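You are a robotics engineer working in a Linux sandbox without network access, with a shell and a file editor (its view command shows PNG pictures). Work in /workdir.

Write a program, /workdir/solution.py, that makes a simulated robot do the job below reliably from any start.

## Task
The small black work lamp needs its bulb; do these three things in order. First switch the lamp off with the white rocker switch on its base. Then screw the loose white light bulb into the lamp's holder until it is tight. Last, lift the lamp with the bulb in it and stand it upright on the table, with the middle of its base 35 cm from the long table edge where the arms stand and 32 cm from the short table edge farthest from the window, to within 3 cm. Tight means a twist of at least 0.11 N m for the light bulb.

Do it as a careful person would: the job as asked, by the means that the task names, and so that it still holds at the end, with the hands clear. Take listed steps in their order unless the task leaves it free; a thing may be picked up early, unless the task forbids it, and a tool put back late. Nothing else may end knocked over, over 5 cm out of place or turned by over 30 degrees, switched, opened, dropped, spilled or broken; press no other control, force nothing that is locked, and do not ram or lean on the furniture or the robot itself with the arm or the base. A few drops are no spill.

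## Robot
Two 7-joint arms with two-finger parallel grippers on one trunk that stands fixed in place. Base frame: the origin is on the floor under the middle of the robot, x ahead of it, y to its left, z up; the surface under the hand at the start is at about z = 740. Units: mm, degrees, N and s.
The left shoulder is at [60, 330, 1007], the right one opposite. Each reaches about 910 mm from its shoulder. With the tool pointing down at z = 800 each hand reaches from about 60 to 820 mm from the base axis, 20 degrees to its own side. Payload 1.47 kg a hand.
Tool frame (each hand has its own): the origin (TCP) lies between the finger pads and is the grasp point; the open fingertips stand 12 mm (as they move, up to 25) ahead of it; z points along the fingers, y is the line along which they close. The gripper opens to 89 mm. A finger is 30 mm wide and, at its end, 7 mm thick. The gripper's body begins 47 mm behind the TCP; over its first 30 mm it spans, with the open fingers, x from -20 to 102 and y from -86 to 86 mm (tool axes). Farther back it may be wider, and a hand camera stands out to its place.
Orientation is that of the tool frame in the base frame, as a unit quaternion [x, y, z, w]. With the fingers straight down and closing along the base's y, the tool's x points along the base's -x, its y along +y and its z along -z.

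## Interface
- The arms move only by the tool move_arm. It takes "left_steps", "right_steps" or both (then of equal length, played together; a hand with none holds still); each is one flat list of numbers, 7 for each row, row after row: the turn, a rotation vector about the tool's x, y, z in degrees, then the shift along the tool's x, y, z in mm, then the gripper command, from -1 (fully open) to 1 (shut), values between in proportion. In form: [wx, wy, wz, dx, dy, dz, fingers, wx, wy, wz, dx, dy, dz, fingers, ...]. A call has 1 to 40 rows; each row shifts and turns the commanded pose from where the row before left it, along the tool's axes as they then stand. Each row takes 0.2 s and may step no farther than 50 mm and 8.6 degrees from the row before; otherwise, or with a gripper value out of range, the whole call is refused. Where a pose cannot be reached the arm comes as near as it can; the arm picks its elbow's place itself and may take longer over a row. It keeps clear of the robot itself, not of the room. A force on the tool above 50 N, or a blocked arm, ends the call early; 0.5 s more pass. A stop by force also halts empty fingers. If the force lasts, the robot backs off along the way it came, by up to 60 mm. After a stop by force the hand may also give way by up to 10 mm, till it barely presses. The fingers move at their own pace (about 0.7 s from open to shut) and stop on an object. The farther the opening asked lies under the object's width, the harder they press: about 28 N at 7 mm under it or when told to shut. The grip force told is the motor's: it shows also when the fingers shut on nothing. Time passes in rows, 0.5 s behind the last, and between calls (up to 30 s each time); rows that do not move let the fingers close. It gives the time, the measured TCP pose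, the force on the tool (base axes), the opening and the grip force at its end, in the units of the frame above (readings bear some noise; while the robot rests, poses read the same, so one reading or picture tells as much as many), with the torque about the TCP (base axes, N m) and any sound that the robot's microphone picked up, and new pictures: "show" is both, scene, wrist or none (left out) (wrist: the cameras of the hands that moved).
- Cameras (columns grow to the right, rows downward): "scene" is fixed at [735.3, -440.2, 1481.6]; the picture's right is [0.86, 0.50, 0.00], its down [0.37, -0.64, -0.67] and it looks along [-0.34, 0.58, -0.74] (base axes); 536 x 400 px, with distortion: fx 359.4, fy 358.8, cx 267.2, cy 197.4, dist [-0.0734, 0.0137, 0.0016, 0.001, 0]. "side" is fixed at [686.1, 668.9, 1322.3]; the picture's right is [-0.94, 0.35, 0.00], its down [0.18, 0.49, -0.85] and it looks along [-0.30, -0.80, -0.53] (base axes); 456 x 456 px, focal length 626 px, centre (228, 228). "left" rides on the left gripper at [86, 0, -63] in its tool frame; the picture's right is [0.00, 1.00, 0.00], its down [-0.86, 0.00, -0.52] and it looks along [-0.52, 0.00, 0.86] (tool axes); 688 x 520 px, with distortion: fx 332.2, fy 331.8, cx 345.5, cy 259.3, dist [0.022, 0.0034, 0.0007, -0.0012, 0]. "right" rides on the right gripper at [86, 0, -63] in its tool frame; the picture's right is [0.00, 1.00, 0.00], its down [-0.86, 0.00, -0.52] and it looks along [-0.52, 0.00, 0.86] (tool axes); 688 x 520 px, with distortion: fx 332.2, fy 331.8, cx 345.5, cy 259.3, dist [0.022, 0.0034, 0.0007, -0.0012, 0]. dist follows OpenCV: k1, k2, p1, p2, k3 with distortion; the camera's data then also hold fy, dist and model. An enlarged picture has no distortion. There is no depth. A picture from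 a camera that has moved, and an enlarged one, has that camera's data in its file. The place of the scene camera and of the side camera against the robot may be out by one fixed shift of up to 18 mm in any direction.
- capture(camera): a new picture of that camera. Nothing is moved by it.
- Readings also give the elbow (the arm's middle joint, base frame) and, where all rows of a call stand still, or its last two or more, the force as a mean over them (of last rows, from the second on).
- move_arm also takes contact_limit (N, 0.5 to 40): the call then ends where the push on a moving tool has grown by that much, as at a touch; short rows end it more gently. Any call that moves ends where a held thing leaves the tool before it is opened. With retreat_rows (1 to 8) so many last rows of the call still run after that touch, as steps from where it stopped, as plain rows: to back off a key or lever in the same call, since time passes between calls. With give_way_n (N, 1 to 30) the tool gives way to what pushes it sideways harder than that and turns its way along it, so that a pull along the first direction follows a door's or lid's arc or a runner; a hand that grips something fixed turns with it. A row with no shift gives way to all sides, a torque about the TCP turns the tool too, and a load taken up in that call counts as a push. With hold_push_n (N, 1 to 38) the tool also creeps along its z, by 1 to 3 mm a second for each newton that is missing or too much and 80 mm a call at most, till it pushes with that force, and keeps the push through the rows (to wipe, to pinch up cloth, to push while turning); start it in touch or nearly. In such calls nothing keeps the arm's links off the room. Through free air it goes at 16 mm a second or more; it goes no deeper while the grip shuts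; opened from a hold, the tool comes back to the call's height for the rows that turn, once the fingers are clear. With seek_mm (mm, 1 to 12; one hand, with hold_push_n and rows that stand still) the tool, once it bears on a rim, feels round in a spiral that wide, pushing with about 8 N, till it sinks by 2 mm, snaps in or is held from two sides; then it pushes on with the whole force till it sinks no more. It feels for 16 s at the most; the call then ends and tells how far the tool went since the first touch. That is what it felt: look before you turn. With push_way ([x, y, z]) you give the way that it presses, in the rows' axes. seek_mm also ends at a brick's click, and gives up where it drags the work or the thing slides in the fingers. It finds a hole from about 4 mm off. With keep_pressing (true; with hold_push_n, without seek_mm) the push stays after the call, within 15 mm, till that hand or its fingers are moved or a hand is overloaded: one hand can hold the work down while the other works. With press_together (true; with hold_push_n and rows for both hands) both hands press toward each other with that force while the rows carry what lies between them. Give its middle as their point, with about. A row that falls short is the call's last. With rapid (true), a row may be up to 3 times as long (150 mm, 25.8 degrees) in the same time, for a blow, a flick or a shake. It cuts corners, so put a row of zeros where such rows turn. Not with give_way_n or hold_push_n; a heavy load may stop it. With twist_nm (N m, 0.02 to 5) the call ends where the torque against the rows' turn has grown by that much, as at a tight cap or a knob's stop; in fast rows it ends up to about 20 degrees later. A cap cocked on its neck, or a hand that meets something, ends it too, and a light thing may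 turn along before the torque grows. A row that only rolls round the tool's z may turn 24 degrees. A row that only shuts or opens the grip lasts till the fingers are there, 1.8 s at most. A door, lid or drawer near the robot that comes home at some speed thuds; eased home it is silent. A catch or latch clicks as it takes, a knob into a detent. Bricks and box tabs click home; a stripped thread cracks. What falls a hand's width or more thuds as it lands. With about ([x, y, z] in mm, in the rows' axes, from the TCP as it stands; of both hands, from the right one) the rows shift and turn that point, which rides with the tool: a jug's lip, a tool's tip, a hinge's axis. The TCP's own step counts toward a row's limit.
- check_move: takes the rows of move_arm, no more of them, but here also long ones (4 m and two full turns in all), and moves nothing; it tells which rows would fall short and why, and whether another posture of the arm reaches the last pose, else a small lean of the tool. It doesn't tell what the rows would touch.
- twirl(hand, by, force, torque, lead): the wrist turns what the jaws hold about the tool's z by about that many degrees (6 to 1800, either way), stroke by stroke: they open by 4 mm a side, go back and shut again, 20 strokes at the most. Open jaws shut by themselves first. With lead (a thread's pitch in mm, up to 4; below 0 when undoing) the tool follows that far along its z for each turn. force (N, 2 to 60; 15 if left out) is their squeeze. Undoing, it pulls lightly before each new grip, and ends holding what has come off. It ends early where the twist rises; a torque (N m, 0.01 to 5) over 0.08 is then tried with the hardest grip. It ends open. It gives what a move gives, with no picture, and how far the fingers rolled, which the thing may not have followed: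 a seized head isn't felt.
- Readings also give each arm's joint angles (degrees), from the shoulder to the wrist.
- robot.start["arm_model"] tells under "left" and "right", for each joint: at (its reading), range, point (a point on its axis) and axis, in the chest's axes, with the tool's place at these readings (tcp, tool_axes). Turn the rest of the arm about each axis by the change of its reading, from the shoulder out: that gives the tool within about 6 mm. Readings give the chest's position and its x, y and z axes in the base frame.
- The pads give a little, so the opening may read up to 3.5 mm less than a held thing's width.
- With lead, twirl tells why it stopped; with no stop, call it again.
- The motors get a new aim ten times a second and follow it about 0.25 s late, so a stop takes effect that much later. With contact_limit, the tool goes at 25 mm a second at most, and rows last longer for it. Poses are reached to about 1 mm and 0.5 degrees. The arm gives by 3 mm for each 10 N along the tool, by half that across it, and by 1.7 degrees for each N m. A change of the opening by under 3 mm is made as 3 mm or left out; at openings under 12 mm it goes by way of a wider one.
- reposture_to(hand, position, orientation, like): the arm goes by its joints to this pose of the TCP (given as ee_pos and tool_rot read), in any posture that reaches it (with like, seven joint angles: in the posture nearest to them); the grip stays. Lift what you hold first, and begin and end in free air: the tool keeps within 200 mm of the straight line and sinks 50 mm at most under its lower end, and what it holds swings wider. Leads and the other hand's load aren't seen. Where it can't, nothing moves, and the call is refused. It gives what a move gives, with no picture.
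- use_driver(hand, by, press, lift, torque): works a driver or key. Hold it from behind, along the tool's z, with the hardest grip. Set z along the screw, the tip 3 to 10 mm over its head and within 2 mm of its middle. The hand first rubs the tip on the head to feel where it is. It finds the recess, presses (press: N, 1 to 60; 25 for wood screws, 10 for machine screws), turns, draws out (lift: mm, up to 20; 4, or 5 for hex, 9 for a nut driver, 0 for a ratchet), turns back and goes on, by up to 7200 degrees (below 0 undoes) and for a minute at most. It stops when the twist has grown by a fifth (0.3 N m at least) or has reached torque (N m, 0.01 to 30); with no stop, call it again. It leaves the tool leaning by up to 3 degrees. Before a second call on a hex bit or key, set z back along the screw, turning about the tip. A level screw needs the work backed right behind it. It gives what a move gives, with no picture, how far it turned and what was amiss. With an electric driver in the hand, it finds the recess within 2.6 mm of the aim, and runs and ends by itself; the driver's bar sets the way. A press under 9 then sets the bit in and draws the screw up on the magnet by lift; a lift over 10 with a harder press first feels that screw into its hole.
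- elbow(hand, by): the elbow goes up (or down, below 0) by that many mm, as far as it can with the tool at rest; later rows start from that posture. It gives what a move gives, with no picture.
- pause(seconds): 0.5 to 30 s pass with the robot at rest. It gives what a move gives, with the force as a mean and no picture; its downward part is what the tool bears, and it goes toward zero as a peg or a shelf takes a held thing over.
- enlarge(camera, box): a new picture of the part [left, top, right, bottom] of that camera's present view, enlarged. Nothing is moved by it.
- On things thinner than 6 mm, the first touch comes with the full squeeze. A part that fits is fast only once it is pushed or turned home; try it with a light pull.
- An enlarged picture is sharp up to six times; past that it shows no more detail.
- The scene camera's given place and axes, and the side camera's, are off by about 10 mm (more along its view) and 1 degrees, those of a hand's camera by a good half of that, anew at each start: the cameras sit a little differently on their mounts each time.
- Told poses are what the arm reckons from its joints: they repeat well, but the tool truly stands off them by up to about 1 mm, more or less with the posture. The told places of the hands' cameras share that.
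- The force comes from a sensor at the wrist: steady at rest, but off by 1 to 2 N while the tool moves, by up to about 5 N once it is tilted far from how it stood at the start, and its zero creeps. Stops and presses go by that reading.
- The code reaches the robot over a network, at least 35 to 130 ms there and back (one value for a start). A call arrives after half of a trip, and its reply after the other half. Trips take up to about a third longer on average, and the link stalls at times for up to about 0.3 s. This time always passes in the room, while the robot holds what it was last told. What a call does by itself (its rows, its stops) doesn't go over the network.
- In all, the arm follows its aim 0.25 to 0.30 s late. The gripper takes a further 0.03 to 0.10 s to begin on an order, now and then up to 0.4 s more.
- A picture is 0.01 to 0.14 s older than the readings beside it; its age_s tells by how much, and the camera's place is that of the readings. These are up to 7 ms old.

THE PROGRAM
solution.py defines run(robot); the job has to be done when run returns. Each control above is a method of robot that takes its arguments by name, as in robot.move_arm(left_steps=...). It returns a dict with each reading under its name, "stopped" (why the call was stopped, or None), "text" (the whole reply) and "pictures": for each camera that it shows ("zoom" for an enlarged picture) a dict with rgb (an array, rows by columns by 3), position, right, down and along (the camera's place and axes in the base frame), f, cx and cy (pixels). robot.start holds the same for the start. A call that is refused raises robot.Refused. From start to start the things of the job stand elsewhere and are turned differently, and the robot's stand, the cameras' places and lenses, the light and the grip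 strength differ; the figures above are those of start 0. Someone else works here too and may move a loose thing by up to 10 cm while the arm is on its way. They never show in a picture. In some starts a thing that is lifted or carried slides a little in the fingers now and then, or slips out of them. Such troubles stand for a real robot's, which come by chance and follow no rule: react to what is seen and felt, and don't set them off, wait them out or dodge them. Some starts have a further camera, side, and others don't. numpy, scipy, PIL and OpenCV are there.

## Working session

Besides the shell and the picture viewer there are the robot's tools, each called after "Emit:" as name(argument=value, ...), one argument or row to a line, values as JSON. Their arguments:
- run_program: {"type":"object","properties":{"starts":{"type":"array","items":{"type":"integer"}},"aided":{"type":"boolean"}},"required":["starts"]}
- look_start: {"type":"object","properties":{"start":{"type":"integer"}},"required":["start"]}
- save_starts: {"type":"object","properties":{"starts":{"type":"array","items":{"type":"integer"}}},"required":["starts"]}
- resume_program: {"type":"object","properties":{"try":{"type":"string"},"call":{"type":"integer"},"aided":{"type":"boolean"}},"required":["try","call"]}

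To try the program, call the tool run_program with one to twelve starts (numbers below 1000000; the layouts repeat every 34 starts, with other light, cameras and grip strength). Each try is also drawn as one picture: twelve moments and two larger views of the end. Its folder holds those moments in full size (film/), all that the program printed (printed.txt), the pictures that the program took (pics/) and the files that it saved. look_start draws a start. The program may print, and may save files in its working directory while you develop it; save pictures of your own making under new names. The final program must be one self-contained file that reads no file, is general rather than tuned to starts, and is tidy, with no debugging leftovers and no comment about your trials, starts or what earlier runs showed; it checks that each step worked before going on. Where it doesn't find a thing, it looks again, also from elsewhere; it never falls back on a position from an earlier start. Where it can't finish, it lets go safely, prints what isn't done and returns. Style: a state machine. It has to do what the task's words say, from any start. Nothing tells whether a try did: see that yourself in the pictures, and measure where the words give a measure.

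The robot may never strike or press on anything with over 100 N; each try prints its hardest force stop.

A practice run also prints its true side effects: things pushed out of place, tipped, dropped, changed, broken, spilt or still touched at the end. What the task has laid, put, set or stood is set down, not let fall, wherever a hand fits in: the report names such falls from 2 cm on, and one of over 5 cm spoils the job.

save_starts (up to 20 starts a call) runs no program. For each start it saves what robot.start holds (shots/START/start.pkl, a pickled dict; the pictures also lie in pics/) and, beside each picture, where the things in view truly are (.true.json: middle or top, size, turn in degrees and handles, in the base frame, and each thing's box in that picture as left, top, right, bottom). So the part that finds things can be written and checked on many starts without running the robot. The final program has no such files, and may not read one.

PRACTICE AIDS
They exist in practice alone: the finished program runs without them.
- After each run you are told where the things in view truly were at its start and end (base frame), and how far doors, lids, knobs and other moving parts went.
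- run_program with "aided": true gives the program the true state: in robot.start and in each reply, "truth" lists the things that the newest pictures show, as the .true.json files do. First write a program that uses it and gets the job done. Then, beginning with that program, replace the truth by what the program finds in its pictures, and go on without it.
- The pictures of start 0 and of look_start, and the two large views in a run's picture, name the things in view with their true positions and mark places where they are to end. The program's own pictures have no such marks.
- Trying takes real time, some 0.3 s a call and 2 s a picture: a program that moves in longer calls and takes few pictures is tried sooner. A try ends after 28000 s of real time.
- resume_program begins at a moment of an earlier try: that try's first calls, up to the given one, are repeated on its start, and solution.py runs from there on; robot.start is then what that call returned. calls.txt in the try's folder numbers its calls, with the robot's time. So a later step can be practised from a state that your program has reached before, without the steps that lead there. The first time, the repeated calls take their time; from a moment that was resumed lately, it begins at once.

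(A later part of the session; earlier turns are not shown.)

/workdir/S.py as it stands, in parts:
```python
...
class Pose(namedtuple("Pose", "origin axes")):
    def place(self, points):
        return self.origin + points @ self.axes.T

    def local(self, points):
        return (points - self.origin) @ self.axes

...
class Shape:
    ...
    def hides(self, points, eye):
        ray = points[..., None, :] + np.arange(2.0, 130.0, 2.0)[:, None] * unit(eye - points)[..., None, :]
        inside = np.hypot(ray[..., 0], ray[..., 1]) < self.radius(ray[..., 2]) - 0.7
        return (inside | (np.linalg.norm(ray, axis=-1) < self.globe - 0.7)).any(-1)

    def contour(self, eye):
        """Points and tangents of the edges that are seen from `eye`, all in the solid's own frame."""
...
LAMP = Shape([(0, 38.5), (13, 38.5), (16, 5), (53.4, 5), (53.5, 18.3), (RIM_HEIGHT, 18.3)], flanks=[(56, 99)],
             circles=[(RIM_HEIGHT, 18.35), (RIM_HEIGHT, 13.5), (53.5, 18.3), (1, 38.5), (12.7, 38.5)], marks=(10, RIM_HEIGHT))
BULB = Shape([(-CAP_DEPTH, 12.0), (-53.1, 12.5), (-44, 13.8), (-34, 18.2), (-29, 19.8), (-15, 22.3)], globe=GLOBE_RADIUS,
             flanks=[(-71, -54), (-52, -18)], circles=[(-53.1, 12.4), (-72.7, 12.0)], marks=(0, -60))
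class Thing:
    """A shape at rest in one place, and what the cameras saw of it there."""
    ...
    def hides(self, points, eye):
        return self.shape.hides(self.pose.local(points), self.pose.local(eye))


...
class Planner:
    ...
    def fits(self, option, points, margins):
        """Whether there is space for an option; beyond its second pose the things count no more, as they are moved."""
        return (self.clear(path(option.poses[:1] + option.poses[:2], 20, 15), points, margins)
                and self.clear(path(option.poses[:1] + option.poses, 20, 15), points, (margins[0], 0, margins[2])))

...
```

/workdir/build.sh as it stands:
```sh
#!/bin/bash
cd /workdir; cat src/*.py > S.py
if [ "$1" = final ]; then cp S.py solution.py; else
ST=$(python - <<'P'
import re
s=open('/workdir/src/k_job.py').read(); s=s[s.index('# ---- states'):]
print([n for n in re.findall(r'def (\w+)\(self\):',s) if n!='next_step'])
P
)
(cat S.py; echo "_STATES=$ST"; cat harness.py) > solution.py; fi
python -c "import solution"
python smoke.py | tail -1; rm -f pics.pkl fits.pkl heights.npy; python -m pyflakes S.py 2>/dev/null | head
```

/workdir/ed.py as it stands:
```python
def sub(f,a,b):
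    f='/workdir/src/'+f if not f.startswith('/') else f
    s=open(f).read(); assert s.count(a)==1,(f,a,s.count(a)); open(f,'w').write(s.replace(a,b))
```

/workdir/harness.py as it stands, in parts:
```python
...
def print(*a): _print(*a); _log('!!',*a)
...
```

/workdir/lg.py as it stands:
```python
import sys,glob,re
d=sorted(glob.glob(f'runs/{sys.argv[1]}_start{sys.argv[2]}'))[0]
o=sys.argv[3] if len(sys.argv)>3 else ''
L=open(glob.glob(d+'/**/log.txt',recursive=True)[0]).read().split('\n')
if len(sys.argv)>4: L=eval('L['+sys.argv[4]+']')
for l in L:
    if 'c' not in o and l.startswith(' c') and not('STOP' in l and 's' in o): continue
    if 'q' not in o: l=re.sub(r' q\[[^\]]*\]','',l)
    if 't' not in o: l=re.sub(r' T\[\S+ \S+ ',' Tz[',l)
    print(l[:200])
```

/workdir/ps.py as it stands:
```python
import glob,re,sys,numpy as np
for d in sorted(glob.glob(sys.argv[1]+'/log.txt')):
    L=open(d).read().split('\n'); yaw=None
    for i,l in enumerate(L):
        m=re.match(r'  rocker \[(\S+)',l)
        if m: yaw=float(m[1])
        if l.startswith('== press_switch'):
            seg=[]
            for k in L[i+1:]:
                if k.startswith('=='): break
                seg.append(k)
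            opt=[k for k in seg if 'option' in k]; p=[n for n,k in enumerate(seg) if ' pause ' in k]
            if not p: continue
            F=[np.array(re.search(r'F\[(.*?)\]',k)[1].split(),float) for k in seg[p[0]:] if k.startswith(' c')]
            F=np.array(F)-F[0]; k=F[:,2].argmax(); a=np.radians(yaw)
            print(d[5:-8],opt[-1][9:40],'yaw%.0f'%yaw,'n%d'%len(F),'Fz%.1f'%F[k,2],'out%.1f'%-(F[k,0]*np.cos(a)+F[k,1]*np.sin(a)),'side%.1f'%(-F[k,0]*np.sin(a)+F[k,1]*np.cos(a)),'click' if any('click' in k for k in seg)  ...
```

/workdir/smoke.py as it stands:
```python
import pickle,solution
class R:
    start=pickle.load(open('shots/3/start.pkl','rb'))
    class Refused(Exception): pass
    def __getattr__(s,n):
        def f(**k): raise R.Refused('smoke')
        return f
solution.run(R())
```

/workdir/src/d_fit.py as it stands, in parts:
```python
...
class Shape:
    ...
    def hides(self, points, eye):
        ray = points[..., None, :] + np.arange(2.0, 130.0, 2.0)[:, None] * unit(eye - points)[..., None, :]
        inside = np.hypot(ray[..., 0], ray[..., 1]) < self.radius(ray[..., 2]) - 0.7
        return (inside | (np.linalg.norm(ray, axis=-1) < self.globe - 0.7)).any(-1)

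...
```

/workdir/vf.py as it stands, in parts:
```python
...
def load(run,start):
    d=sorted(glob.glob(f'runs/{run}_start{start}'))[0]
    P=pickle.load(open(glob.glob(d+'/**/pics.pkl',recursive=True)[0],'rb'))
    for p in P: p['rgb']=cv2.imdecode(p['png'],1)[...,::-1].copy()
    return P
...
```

```bash
cd /workdir; python dg.py 028; python ps.py 'runs/028*'; python lg.py 028 10219 ct | grep -B9 -A8 "STOP" | grep -v "fit\|TRUTH light" | grep -B9 -A8 "50 N\|force" | cut -c1-210 | head -50
```

```text
028 10200(L0) str8/709 rel711.0 H153.6 walk0/0.0 tilt1 unw 137 car5 rock -0.57 0.36 0.33 0.26 like .84 .32 .96 .75 low finB0.2 insL0.69 F10
028 10202(L2) str8/713 rel710.0 H153.9 walk1/0.0 tilt1 unw 138 car8 rock -0.63 0.35 0.31 0.17 0.22 like .90 .20 .94 .78 low finB0.2 lifB0.57 F10
      !! awkward left [150 -70 -118 135 12 -70 119]
028 10218(L18) str8/714 rel715.0 H153.8 walk0/0.0 tilt2 unw 146 car8 rock -0.61 0.34 0.45 0.40 0.32 0.20 like .92 .36 .98 .70 low finB0.2 lifL0.38 F10
      !! home right
      !! lift_lamp: the lamp slid in the fingers
028 10219(L19) str6/712 rel711.0 H154.0 walk3/-1.0 tilt1 unw -176 car7 rock -1.01 0.32 0.30 0.34 0.31 like .94 .23 .99 .83 low finB0.32 lifL0.7 F10
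028 10229(L29) str18/734 rel720.0 H153.8 walk5/-12.0 tilt1 unw -31 car3 rock -1.13 0.28 0.42 0.28 like .84 .26 .93 .85 low finB0.25 carL0.71 F19
028 10230(L30) str8/709 rel713.0 H153.6 walk0/0.0 tilt1 unw 59 car5 rock -0.74 0.22 0.27 0.22 like .85 .34 .98 .75 low finB0.19 griB0.76 F10
      !! no way out left
      !! awkward right [50 51 -27 59 42 76 81]
028 10231(L31) str12/714 rel715.0 H153.9 walk0/0.0 tilt1 unw 150 car8 rock -0.80 0.39 0.37 0.32 0.25 like .93 .19 .95 .82 low finB0.16 lifL0.62 F11
        TRUTH other hex driver bit [759.0, 245.0, 747.0] [740.0, 229.0, 747.0]
028 10232(L32) str18/714 rel713.0 H153.6 walk0/0.0 tilt1 unw 25 car3 rock -1.84 0.26 0.27 0.27 like .71 .20 .97 .79 low finB0.3 griB0.63 F11
028_start10200 left lean20 side300 cam2 None g yaw21 n11 Fz6.1 out0.7 side0.2 click
028_start10202 left lean20 side90 cam223 None  yaw20 n10 Fz3.9 out1.2 side1.1 click
028_start10218 left lean20 side80 cam33 None g yaw12 n10 Fz5.1 out1.3 side0.8 click
028_start10219 right lean30 side260 cam143 Non yaw334 n10 Fz6.1 out1.2 side-0.9 click
028_start10229 left lean50 side230 cam300 None yaw189 n12 Fz9.0 out-2.1 side-1.4 click
028_start10230 left lean50 side190 cam280 None yaw99 n11 Fz8.9 out-0.9 side2.4 click
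028_start10231 left lean20 side100 cam38 None  yaw8 n10 Fz3.7 out1.6 side0.4 click
028_start10232 left lean20 side80 cam307 None  yaw133 n10 Fz6.3 out-1.4 side0.8 click
 c44 move_ r n3 t97 [598.6 -1.1 787.7] F[-0.3 0.0 0.2] T[-0.040 -0.110 -0.040] w0.0 
 c45 move_ r n3 t98 [598.6 -1.2 785.7] F[-0.1 0.0 0.1] T[-0.040 -0.070 -0.030] w0.0 
 c46 move_ r n3 t100 [598.7 -1.1 783.2] F[-0.2 -0.1 0.0] T[-0.030 -0.100 -0.040] w0.0 
 c47 move_ r n3 t101 [598.6 -1.1 782.2] F[-0.4 0.0 1.6] T[-0.050 -0.080 -0.050] w0.0 
  TRUTH switch 9.9
 c48 move_ r n3 t102 [598.6 -0.9 781.5] F[-1.4 -0.5 4.1] T[-0.020 -0.050 -0.030] w0.0 
  TRUTH switch 9.5
 c49 move_ r n3 t103 [598.8 -0.9 781.3] F[-1.7 -0.2 6.4] T[0.040 -0.010 -0.020] w0.0 
  TRUTH switch 9.1
 c50 move_ r n3 t105 [599.5 -1.9 778.9] F[0.6 0.1 1.8] T[-0.010 -0.090 -0.040] w0.0 STOP stopped in row 3 (right hand): the force on the tool passed its limit at 50 N (the readings are from after the 
  TRUTH switch -10.0
 c51 move_ r n2 t106 [599.1 -1.1 792.4] F[0.0 -0.2 -0.2] T[0.000 -0.060 -0.030] w0.0 
 c52 move_ r n7 t108 [593.2 -33.2 882.2] F[-0.4 0.1 0.2] T[-0.070 -0.110 -0.050] w0.0 
== check_switch cpu31 mem322
 c53 move_ r n8 t112 [427.5 -124.1 1050.2] F[-0.4 0.0 0.1] T[-0.050 -0.120 -0.050] w0.0 
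 c54 repos r n0 t119 [417.5 -109.9 1049.5] F[-0.2 0.1 0.3] T[-0.030 -0.040 0.000] w0.0 
 c55 move_ r n7 t122 [544.6 -32.5 908.1] F[-0.3 -0.1 0.4] T[0.010 -0.060 -0.020] w88.4 
  option right lean9 side255 cam255 None gaps [61 72 154] cpu32
--
  option right lean20 side238 cam241 [240] gaps [89 33 134] cpu37
 c66 move_ r n5 conta=12.00 t141 [557.9 25.9 924.9] F[-0.2 -0.1 0.3] T[-0.030 -0.060 -0.010] w53.6 
 c68 move_ r n17 conta=6.00 t147 [558.2 26.1 901.2] F[-0.9 -1.3 0.6] T[0.010 -0.070 -0.020] w53.6 STOP stopped in row 17 (right hand): the force on the tool changed by as much as was asked; the comman
 c69 move_ r n1 t148 [558.3 26.2 901.3] F[-0.2 0.0 0.4] T[-0.040 -0.050 -0.010] w72.0 
  height 160.4
== reach_bulb cpu41 mem342
 c71 move_ r n9 t154 [401.5 -85.9 1050.9] F[-0.5 -0.1 0.4] T[-0.010 -0.090 -0.020] w72.0 
 c72 move_ r n13 t157 [465.5 -438.4 1051.7] F[-0.5 -0.6 0.4] T[0.080 -0.070 0.030] w72.0 
--
  height 153.3
 c133 move_ l n1 t268 [556.0 24.1 893.1] F[0.0 -0.2 -0.2] T[0.060 0.010 -0.020] w72.0 
--
 c143 move_ l n1 t283 [556.4 23.3 892.0] F[-2.0 0.9 8.9] T[0.030 0.040 -0.020] w53.2 
 c144 move_ l n1 t284 [556.3 23.4 892.0] F[0.3 -0.3 8.3] T[0.050 0.050 -0.040] w53.2 
 c145 move_ l n2 t285 [556.0 23.5 892.0] F[0.8 -1.0 6.3] T[0.050 0.000 0.190] w53.2 
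--
  TRUTH work lamp [543.0, -26.0, 833.0] yaw -6.0 tilt 0
== carry_lamp cpu60 mem342
 c168 move_ l n6 conta=3.50 t336 [538.0 -52.9 860.8] F[0.9 0.0 -5.8] T[-0.090 0.150 0.010] w36.0 
  TRUTH work lamp [537.0, -52.0, 833.0] yaw -22.0 tilt 0
== set_lamp_down cpu60 mem342
 c170 move_ l n26 conta=10.00 t342 [537.2 -52.9 818.0] F[1.2 -0.2 -3.1] T[-0.130 0.140 0.090] w36.0 STOP stopped in row 26 (left hand): the force on the tool changed by as much as was asked; the comma
  TRUTH work lamp [536.0, -52.0, 790.0] yaw -22.0 tilt 0
 c171 move_ l n1 t343 [537.2 -52.9 818.0] F[0.6 0.4 0.6] T[-0.040 0.180 -0.030] w71.6 
 c172 move_ l n16 conta=12.00 t347 [469.3 -10.5 818.3] F[0.4 0.4 0.9] T[-0.020 0.190 -0.010] w71.6 
== inspect_lamp cpu60 mem342
 c173 move_ l n9 t350 [381.9 61.6 1048.7] F[0.4 0.6 0.0] T[-0.090 0.100 -0.020] w71.6 
 c174 repos l n0 t354 [369.1 46.0 1050.1] F[0.1 -0.2 0.3] T[0.020 0.050 0.020] w71.6 
 c175 move_ l n5 t356 [477.8 -52.8 961.5] F[-0.1 -0.1 0.3] T[0.000 0.000 0.020] w88.8 
--
  TRUTH work lamp [533.0, -66.0, 835.0] yaw -66.0 tilt 0
```

```bash
cd /workdir && ls runs/028_start10219; sed -n 49,52p runs/028_start10219/calls.txt | cut -c1-700; grep -h "passed its limit" runs/*/log.txt | cut -c1-20,100-260 | head -20; grep -l "passed its limit" runs/*/log.txt
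```

```text
calls.txt
film
film.png
fits.pkl
heights.npy
log.txt
pics
pics.pkl
printed.txt
solution.py
49 103.3 s move_arm
50 104.8 s move_arm
51 105.8 s move_arm
52 107.8 s move_arm
 c136 move_ r n16 t2-19 48 -2 95 -43] STOP stopped in row 8 (right hand): the force on the tool passed its limit at 50 N (the readings are from after the
 c39 move_ l n11 con8 22 -14 132 32 7 -71] STOP stopped in row 8 (left hand): the force on the tool passed its limit at 50 N (the readings are from after the  heard=click
 c38 move_ l n11 con 14 -24 144 -28 5 8] STOP stopped in row 9 (left hand): the force on the tool passed its limit at 50 N (the readings are from after the  heard=click
 c50 move_ r n3 t1058 30 -154] STOP stopped in row 3 (right hand): the force on the tool passed its limit at 50 N (the readings are from after the heard=click
runs/020_start121/log.txt
runs/022_start218/log.txt
runs/022_start224/log.txt
runs/028_start10219/log.txt
```

```bash
cd /workdir && grep -n -B12 -A3 "TRUTH other" runs/028_start10231/log.txt | cut -c1-150 | grep -v "fit"; python lg.py 028 10218 c | grep -B12 -A22 "slid in" | cut -c1-150
```

```text
343-  height 152.0
344- c216 move_ l n16 conta=12.00 t393 [698.4 108.4 817.9] F[0.5 0.1 -0.8] T[-0.040 -0.070 -0.020] w72.0 q[19 37 -1 100 -150 13 -24] 
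345- c217 move_ l n1 t394 [698.6 108.7 817.8] F[0.6 0.0 -0.7] T[-0.040 -0.140 0.050] w36.0 q[19 37 -1 100 -150 13 -24] 
346- c218 move_ l n6 t396 [697.2 108.2 861.1] F[0.4 -0.3 -7.0] T[-0.040 -0.080 0.020] w36.0 q[22 32 -5 100 -145 8 -29] 
347-  TRUTH work lamp [697.0, 106.0, 834.0] yaw 101.0 tilt 0
348-  TRUTH light bulb [697.0, 106.0, 911.0] yaw -84.0 tilt 0
350-== carry_lamp cpu65 mem350
351- c220 move_ l n8 conta=3.50 t399 [691.9 96.2 861.2] F[0.4 0.1 -6.7] T[0.010 -0.070 0.000] w36.0 q[42 33 -21 104 -97 19 -53] 
352-  TRUTH work lamp [691.0, 94.0, 833.0] yaw 120.0 tilt 1
353-  TRUTH light bulb [691.0, 94.0, 911.0] yaw -64.0 tilt 1
354:  TRUTH other hex driver bit [759.0, 245.0, 747.0] [740.0, 229.0, 747.0]
356-== carry_lamp cpu66 mem350
357- c222 move_ l n8 conta=3.50 t402 [676.5 63.3 860.4] F[0.5 -0.1 -6.8] T[0.050 -0.110 -0.010] w36.0 q[46 37 -15 98 -71 40 -62] 
 c164 move_ l n39 conta=12.00 t308 [486.1 155.8 817.0] F[-0.1 -0.4 -0.2] Tz[0.000] w71.6 
  option left lean65 side185 cam185 None gaps [23 0 6] cpu56
  fit LAMP [568.6 162.6 740.5] ax[-0.2 0.2] sup0.83/155 pic 36
  fit BULB [567.2 163.0 893.5] ax[1.3 0.5] sup0.83/66 pic 36
  height 153.0
 c166 move_ l n17 conta=12.00 t313 [567.3 162.6 817.7] F[-0.3 -0.3 -0.3] Tz[-0.010] w71.6 
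 c167 move_ l n1 t314 [567.2 162.5 817.8] F[0.4 -0.7 -0.4] Tz[0.010] w36.0 
 c168 move_ l n6 t316 [566.4 164.3 861.7] F[0.0 -0.5 -6.1] Tz[0.000] w39.6 
  TRUTH work lamp [563.0, 163.0, 801.0] yaw 106.0 tilt 2
  TRUTH light bulb [566.0, 164.0, 879.0] yaw -81.0 tilt 2
  fit LAMP [563.8 166.4 789.6] ax[0.9 -0.3] sup0.38/130 pic 37
  fit LAMP [569.0 165.5 775.0] ax[5.7 0.2] sup0.45/139 pic 37
!! lift_lamp: the lamp slid in the fingers
== recover cpu60 mem342
== set_lamp_down cpu60 mem342
 c170 move_ l n26 conta=10.00 t322 [566.4 162.7 851.9] F[-0.6 -0.6 -4.0] Tz[-0.010] w39.6 STOP stopped in row 9 (left hand): the force on the tool cha
  TRUTH work lamp [563.0, 162.0, 791.0] yaw 106.0 tilt 2
  TRUTH light bulb [565.0, 163.0, 869.0] yaw -81.0 tilt 2
 c171 move_ l n1 t323 [567.3 163.8 852.2] F[0.0 -0.3 -0.2] Tz[0.000] w72.0 
  TRUTH work lamp [563.0, 161.0, 790.0] yaw 107.0 tilt 0
  TRUTH light bulb [563.0, 161.0, 868.0] yaw -81.0 tilt 0
 c172 move_ l n16 conta=12.00 t327 [487.7 156.9 851.6] F[-0.1 -0.4 -0.4] Tz[0.000] w72.0 
== inspect_lamp cpu60 mem342
 c173 move_ l n26 conta=12.00 t334 [567.1 104.1 907.5] F[-0.2 -0.5 0.4] Tz[0.010] w88.8 
  option left lean9 side270 cam270 None gaps [42 36 154] cpu61
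  fit LAMP [563.3 161.1 740.1] ax[-0.1 -0.3] sup0.81/177 pic 39
  fit BULB [563.2 160.8 893.2] ax[0.0 0.7] sup0.92/89 pic 39
  height 153.1
  rocker [17.00 0.40]
== lift_lamp cpu62 mem342
 c176 move_ l n14 t339 [495.8 149.5 990.1] F[-0.1 -0.2 -0.1] Tz[-0.020] w72.0 
 c177 move_ l n39 conta=12.00 t347 [484.1 157.1 815.7] F[0.0 -0.3 0.1] Tz[-0.010] w72.0 
  option left lean65 side182 cam182 None gaps [24 0 6] cpu63
  fit LAMP [564.3 160.9 740.5] ax[-0.2 0.3] sup0.82/153 pic 40
  fit BULB [562.9 161.4 893.5] ax[0.4 0.0] sup0.74/66 pic 40
```

```bash
cd /workdir && cat > sp.py <<'E'
import glob,re,sys,numpy as np,collections
D=collections.defaultdict(list)
for f in sorted(sum([glob.glob(f'runs/{r}_*/log.txt') for r in sys.argv[1:]],[])):
    best={}
    for l in open(f):
        if l.startswith('=='): st=l.split()[1]
        m=re.match(r'  fit (\w)\w+ .*sup([\d.]+)/(\d+) pic (\d+)',l)
        if m: k=(st,m[1],m[4]); best[k]=max(best.get(k,(0,0)),(float(m[2]),int(m[3])))
    for (st,s,p),v in best.items(): D[st,s].append((v[0],f[5:8]+':'+f.split('start')[1][:-8],p,v[1]))
for k,v in D.items():
    v.sort(); print(k,len(v),'med',v[len(v)//2][0],[f'{a} {b} p{c} n{n}' for a,b,c,n in v[:4]])
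E
python sp.py 02[2-8]
```

```text
('study_lamp', 'L') 504 med 0.89 ['0.52 024:6006 p98 n149', '0.53 024:6006 p106 n166', '0.54 024:6006 p90 n162', '0.55 024:6006 p66 n152']
('find_bulb', 'B') 112 med 0.91 ['0.29 025:9003 p115 n116', '0.3 025:9003 p131 n116', '0.3 025:9003 p51 n116', '0.3 025:9003 p67 n116']
('press_switch', 'L') 72 med 0.89 ['0.21 024:3001 p16 n178', '0.7 027:10231 p67 n140', '0.72 027:10231 p135 n149', '0.72 027:10231 p186 n152']
('check_switch', 'L') 47 med 0.91 ['0.75 028:10231 p18 n204', '0.76 028:10218 p18 n204', '0.8 028:10202 p18 n203', '0.81 025:2108 p18 n203']
('pick_bulb', 'B') 55 med 0.93 ['0.13 024:3001 p36 n122', '0.9 027:10226 p19 n122', '0.9 028:10219 p19 n121', '0.91 024:2009 p19 n120']
('insert_bulb', 'B') 233 med 0.91 ['0.31 024:1023 p118 n98', '0.33 024:1023 p107 n110', '0.33 024:1023 p30 n111', '0.35 024:1023 p52 n110']
('insert_bulb', 'L') 120 med 0.82 ['0.18 025:4005 p22 n163', '0.68 025:1101 p42 n170', '0.69 028:10202 p23 n176', '0.7 028:10202 p22 n176']
('grip_bulb', 'L') 454 med 0.88 ['0.7 024:7002 p41 n178', '0.71 028:10231 p33 n175', '0.72 024:7002 p42 n178', '0.72 028:10231 p27 n177']
('grip_bulb', 'B') 454 med 0.89 ['0.58 026:20001 p30 n91', '0.62 026:20001 p32 n86', '0.63 028:10232 p34 n79', '0.65 022:214 p32 n85']
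('screw_bulb', 'L') 41 med 0.87 ['0.71 028:10231 p36 n174', '0.76 028:10218 p33 n171', '0.77 027:10215 p33 n171', '0.79 027:10227 p36 n164']
('screw_bulb', 'B') 41 med 0.91 ['0.75 028:10231 p36 n64', '0.77 027:10215 p33 n78', '0.82 026:2009 p51 n89', '0.83 024:2009 p49 n89']
('inspect_lamp', 'L') 103 med 0.85 ['0.43 024:6006 p58 n157', '0.69 028:10200 p34 n177', '0.72 028:10202 p35 n179', '0.73 028:10231 p38 n178']
('inspect_lamp', 'B') 102 med 0.9 ['0.77 024:7002 p63 n78', '0.78 026:30012 p41 n81', '0.79 028:10231 p54 n90', '0.82 024:7002 p59 n78']
('lift_lamp', 'L') 103 med 0.81 ['0.3 026:8014 p49 n155', '0.42 026:6006 p42 n133', '0.45 028:10218 p37 n139', '0.47 026:6006 p55 n104']
('lift_lamp', 'B') 61 med 0.86 ['0.57 028:10202 p44 n65', '0.58 024:5010 p51 n65', '0.64 024:7002 p60 n110', '0.67 028:10218 p49 n72']
('carry_lamp', 'L') 156 med 0.81 ['0.42 024:6006 p44 n121', '0.55 026:6006 p51 n131', '0.58 025:6006 p43 n141', '0.64 027:10223 p42 n128']
```

```bash
cd /workdir && cat vf.py; python vf.py 028 10202 44,23 2 600 && cp v/a.png v/b1.png; python vf.py 026 20001 30 1 600 && cp v/a.png v/b2.png; python vf.py 028 10232 34 1 600 && cp v/a.png v/b3.png; python - <<'E'
import cv2,numpy as np
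a=cv2.imread('v/b1.png'); b=np.hstack([cv2.resize(cv2.imread(f'v/b{k}.png'),(600,a.shape[0])) for k in (2,3)]); cv2.imwrite('v/a.png',np.vstack([a,cv2.resize(b,a.shape[1::-1])]))
E
```

```text
# vf.py RUN START idx[,idx..] [cols] [width] -> v/a.png
import sys,glob,pickle,cv2,numpy as np
def load(run,start):
    d=sorted(glob.glob(f'runs/{run}_start{start}'))[0]
    P=pickle.load(open(glob.glob(d+'/**/pics.pkl',recursive=True)[0],'rb'))
    for p in P: p['rgb']=cv2.imdecode(p['png'],1)[...,::-1].copy()
    return P
def draw(p,fits=True):
    im=p['rgb'][...,::-1].copy()
    if fits:
        for uv,ed in p.get('fits',[]):
            for u in uv: cv2.circle(im,tuple(np.round(u).astype(int)),1,(0,0,255),-1)
            for u in ed: cv2.circle(im,tuple(np.round(u).astype(int)),1,(0,255,0),-1)
    return im
def sheet(ims,cols,w,out='v/a.png'):
    ims=[cv2.resize(i,(w,int(w*i.shape[0]/i.shape[1])),interpolation=cv2.INTER_AREA) for i in ims]
    h=max(i.shape[0] for i in ims); ims=[np.pad(i,((0,h-i.shape[0]),(0,0),(0,0))) for i in ims]
    while len(ims)%cols: ims.append(np.zeros_like(ims[0]))
    cv2.imwrite(out,np.vstack([np.hstack(ims[k:k+cols]) for k in range(0,len(ims),cols)]))
if __name__=='__main__':
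    P=load(sys.argv[1],sys.argv[2])
    idx=range(len(P)) if sys.argv[3]=='all' else [int(i) for i in sys.argv[3].split(',')]
    cols=int(sys.argv[4]) if len(sys.argv)>4 else 2; w=int(sys.argv[5]) if len(sys.argv)>5 else 600
    ims=[]
    for i in idx:
        im=draw(P[i],len(sys.argv)<7); cv2.putText(im,f"{i} {P[i]['state']} c{P[i]['call']}",(5,22),0,0.7,(0,255,255),2); ims.append(im)
    sheet(ims,cols,w)
```

View /workdir/v/a.png

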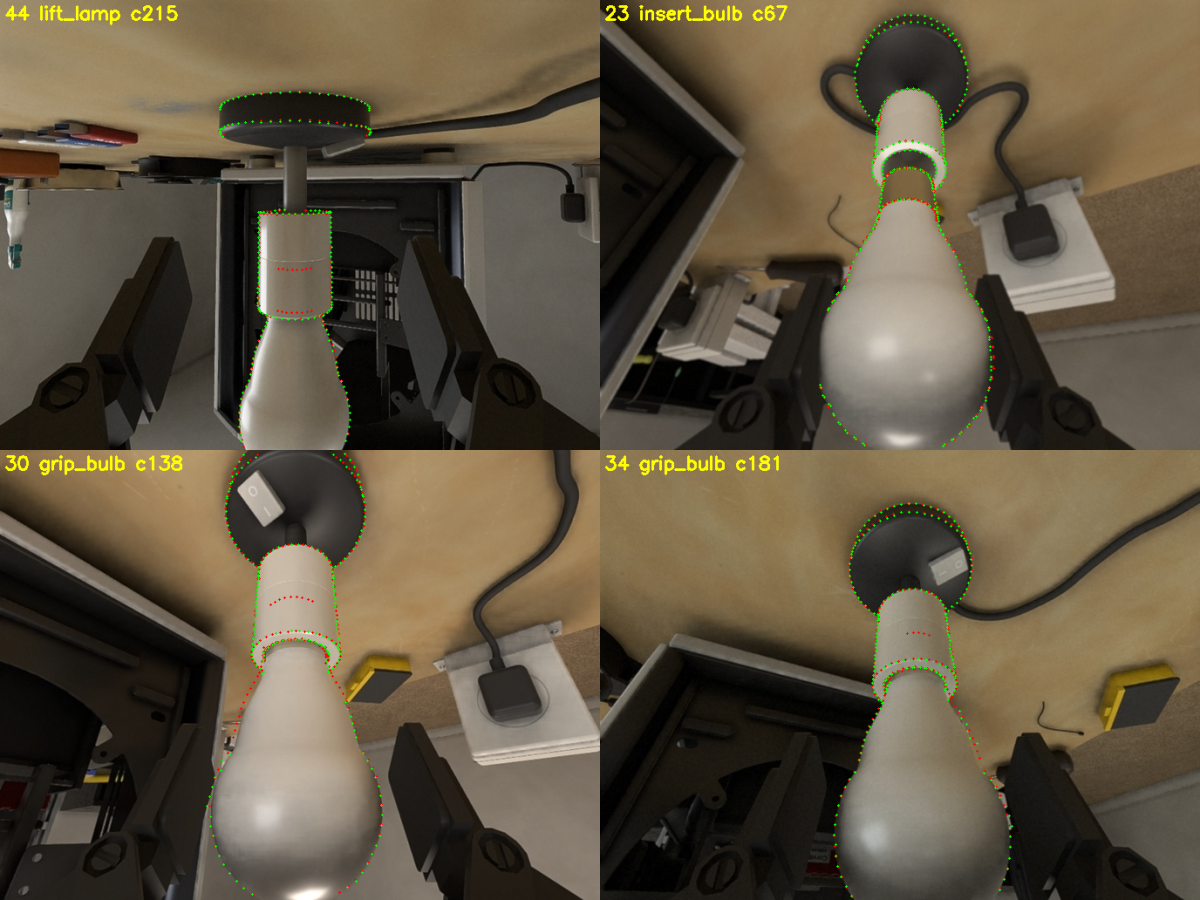

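```bash
cd /workdir && python - <<'E'
from S import *
import pickle
F=pickle.load(open('runs/028_start10202/fits.pkl','rb'))
fs=[f for f in F if f['pic']==44]
for f in fs: print(f['shape'],np.round(f['pose'][0],1),f['sup'],np.round(f['cam'][0]))
L=Pose(*fs[0]['pose']); B=Pose(*fs[-1]['pose']); eye=fs[0]['cam'][0]
p,t=BULB.contour(B.local(eye)); w=B.place(p); h=Thing(LAMP,L).hides(w,eye)
print(len(p),h.sum()); loc=L.local(w)[~h]; print(np.round(loc[loc[:,2]<103],1))
E
```

```text
L [6.402e+02 2.000e-01 7.398e+02] 0.7631578947368421 [473.  90. 782.]
B [638.6   0.9 891. ] 0.5692307692307692 [473.  90. 782.]
120 38
[[ -8.8  13.6  98.4]
 [-11.   12.4  98.5]
 [-12.9  10.9  98.5]
 [-14.4   9.   98.5]
 [-15.6   6.9  98.6]
 [-16.3   4.6  98.5]
 [-16.5   2.1  98.5]
 [-16.3  -0.3  98.5]
 [ -9.3  13.5  78.8]
 [-11.4  12.4  78.9]
 [-13.2  10.9  78.9]
 [-14.7   9.1  78.9]
 [-15.8   7.   78.9]
 [-16.5   4.7  78.9]
 [-16.8   2.4  78.9]
 [-16.5   0.1  78.9]]
```

```bash
cd /workdir && python - <<'E'
from ed import sub
sub('d_fit.py',"np.arange(2.0, 130.0, 2.0)","np.arange(0.5, 130.0, 2.0)")
import random; random.seed(5)
print([34*random.randrange(300,29000)+L for L in (4,8,14,16,21,33,7,10)],[34*random.randrange(300,29000)+L for L in (1,5,6,12,17,20,25,29)])
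E
./build.sh
```

```text
[704178, 294788, 836618, 409648, 896125, 779449, 947723, 834506] [736611, 600717, 42506, 946436, 528955, 874704, 287665, 733239]
Not done: switching the lamp off, screwing the bulb in, standing the lamp at its place.
```

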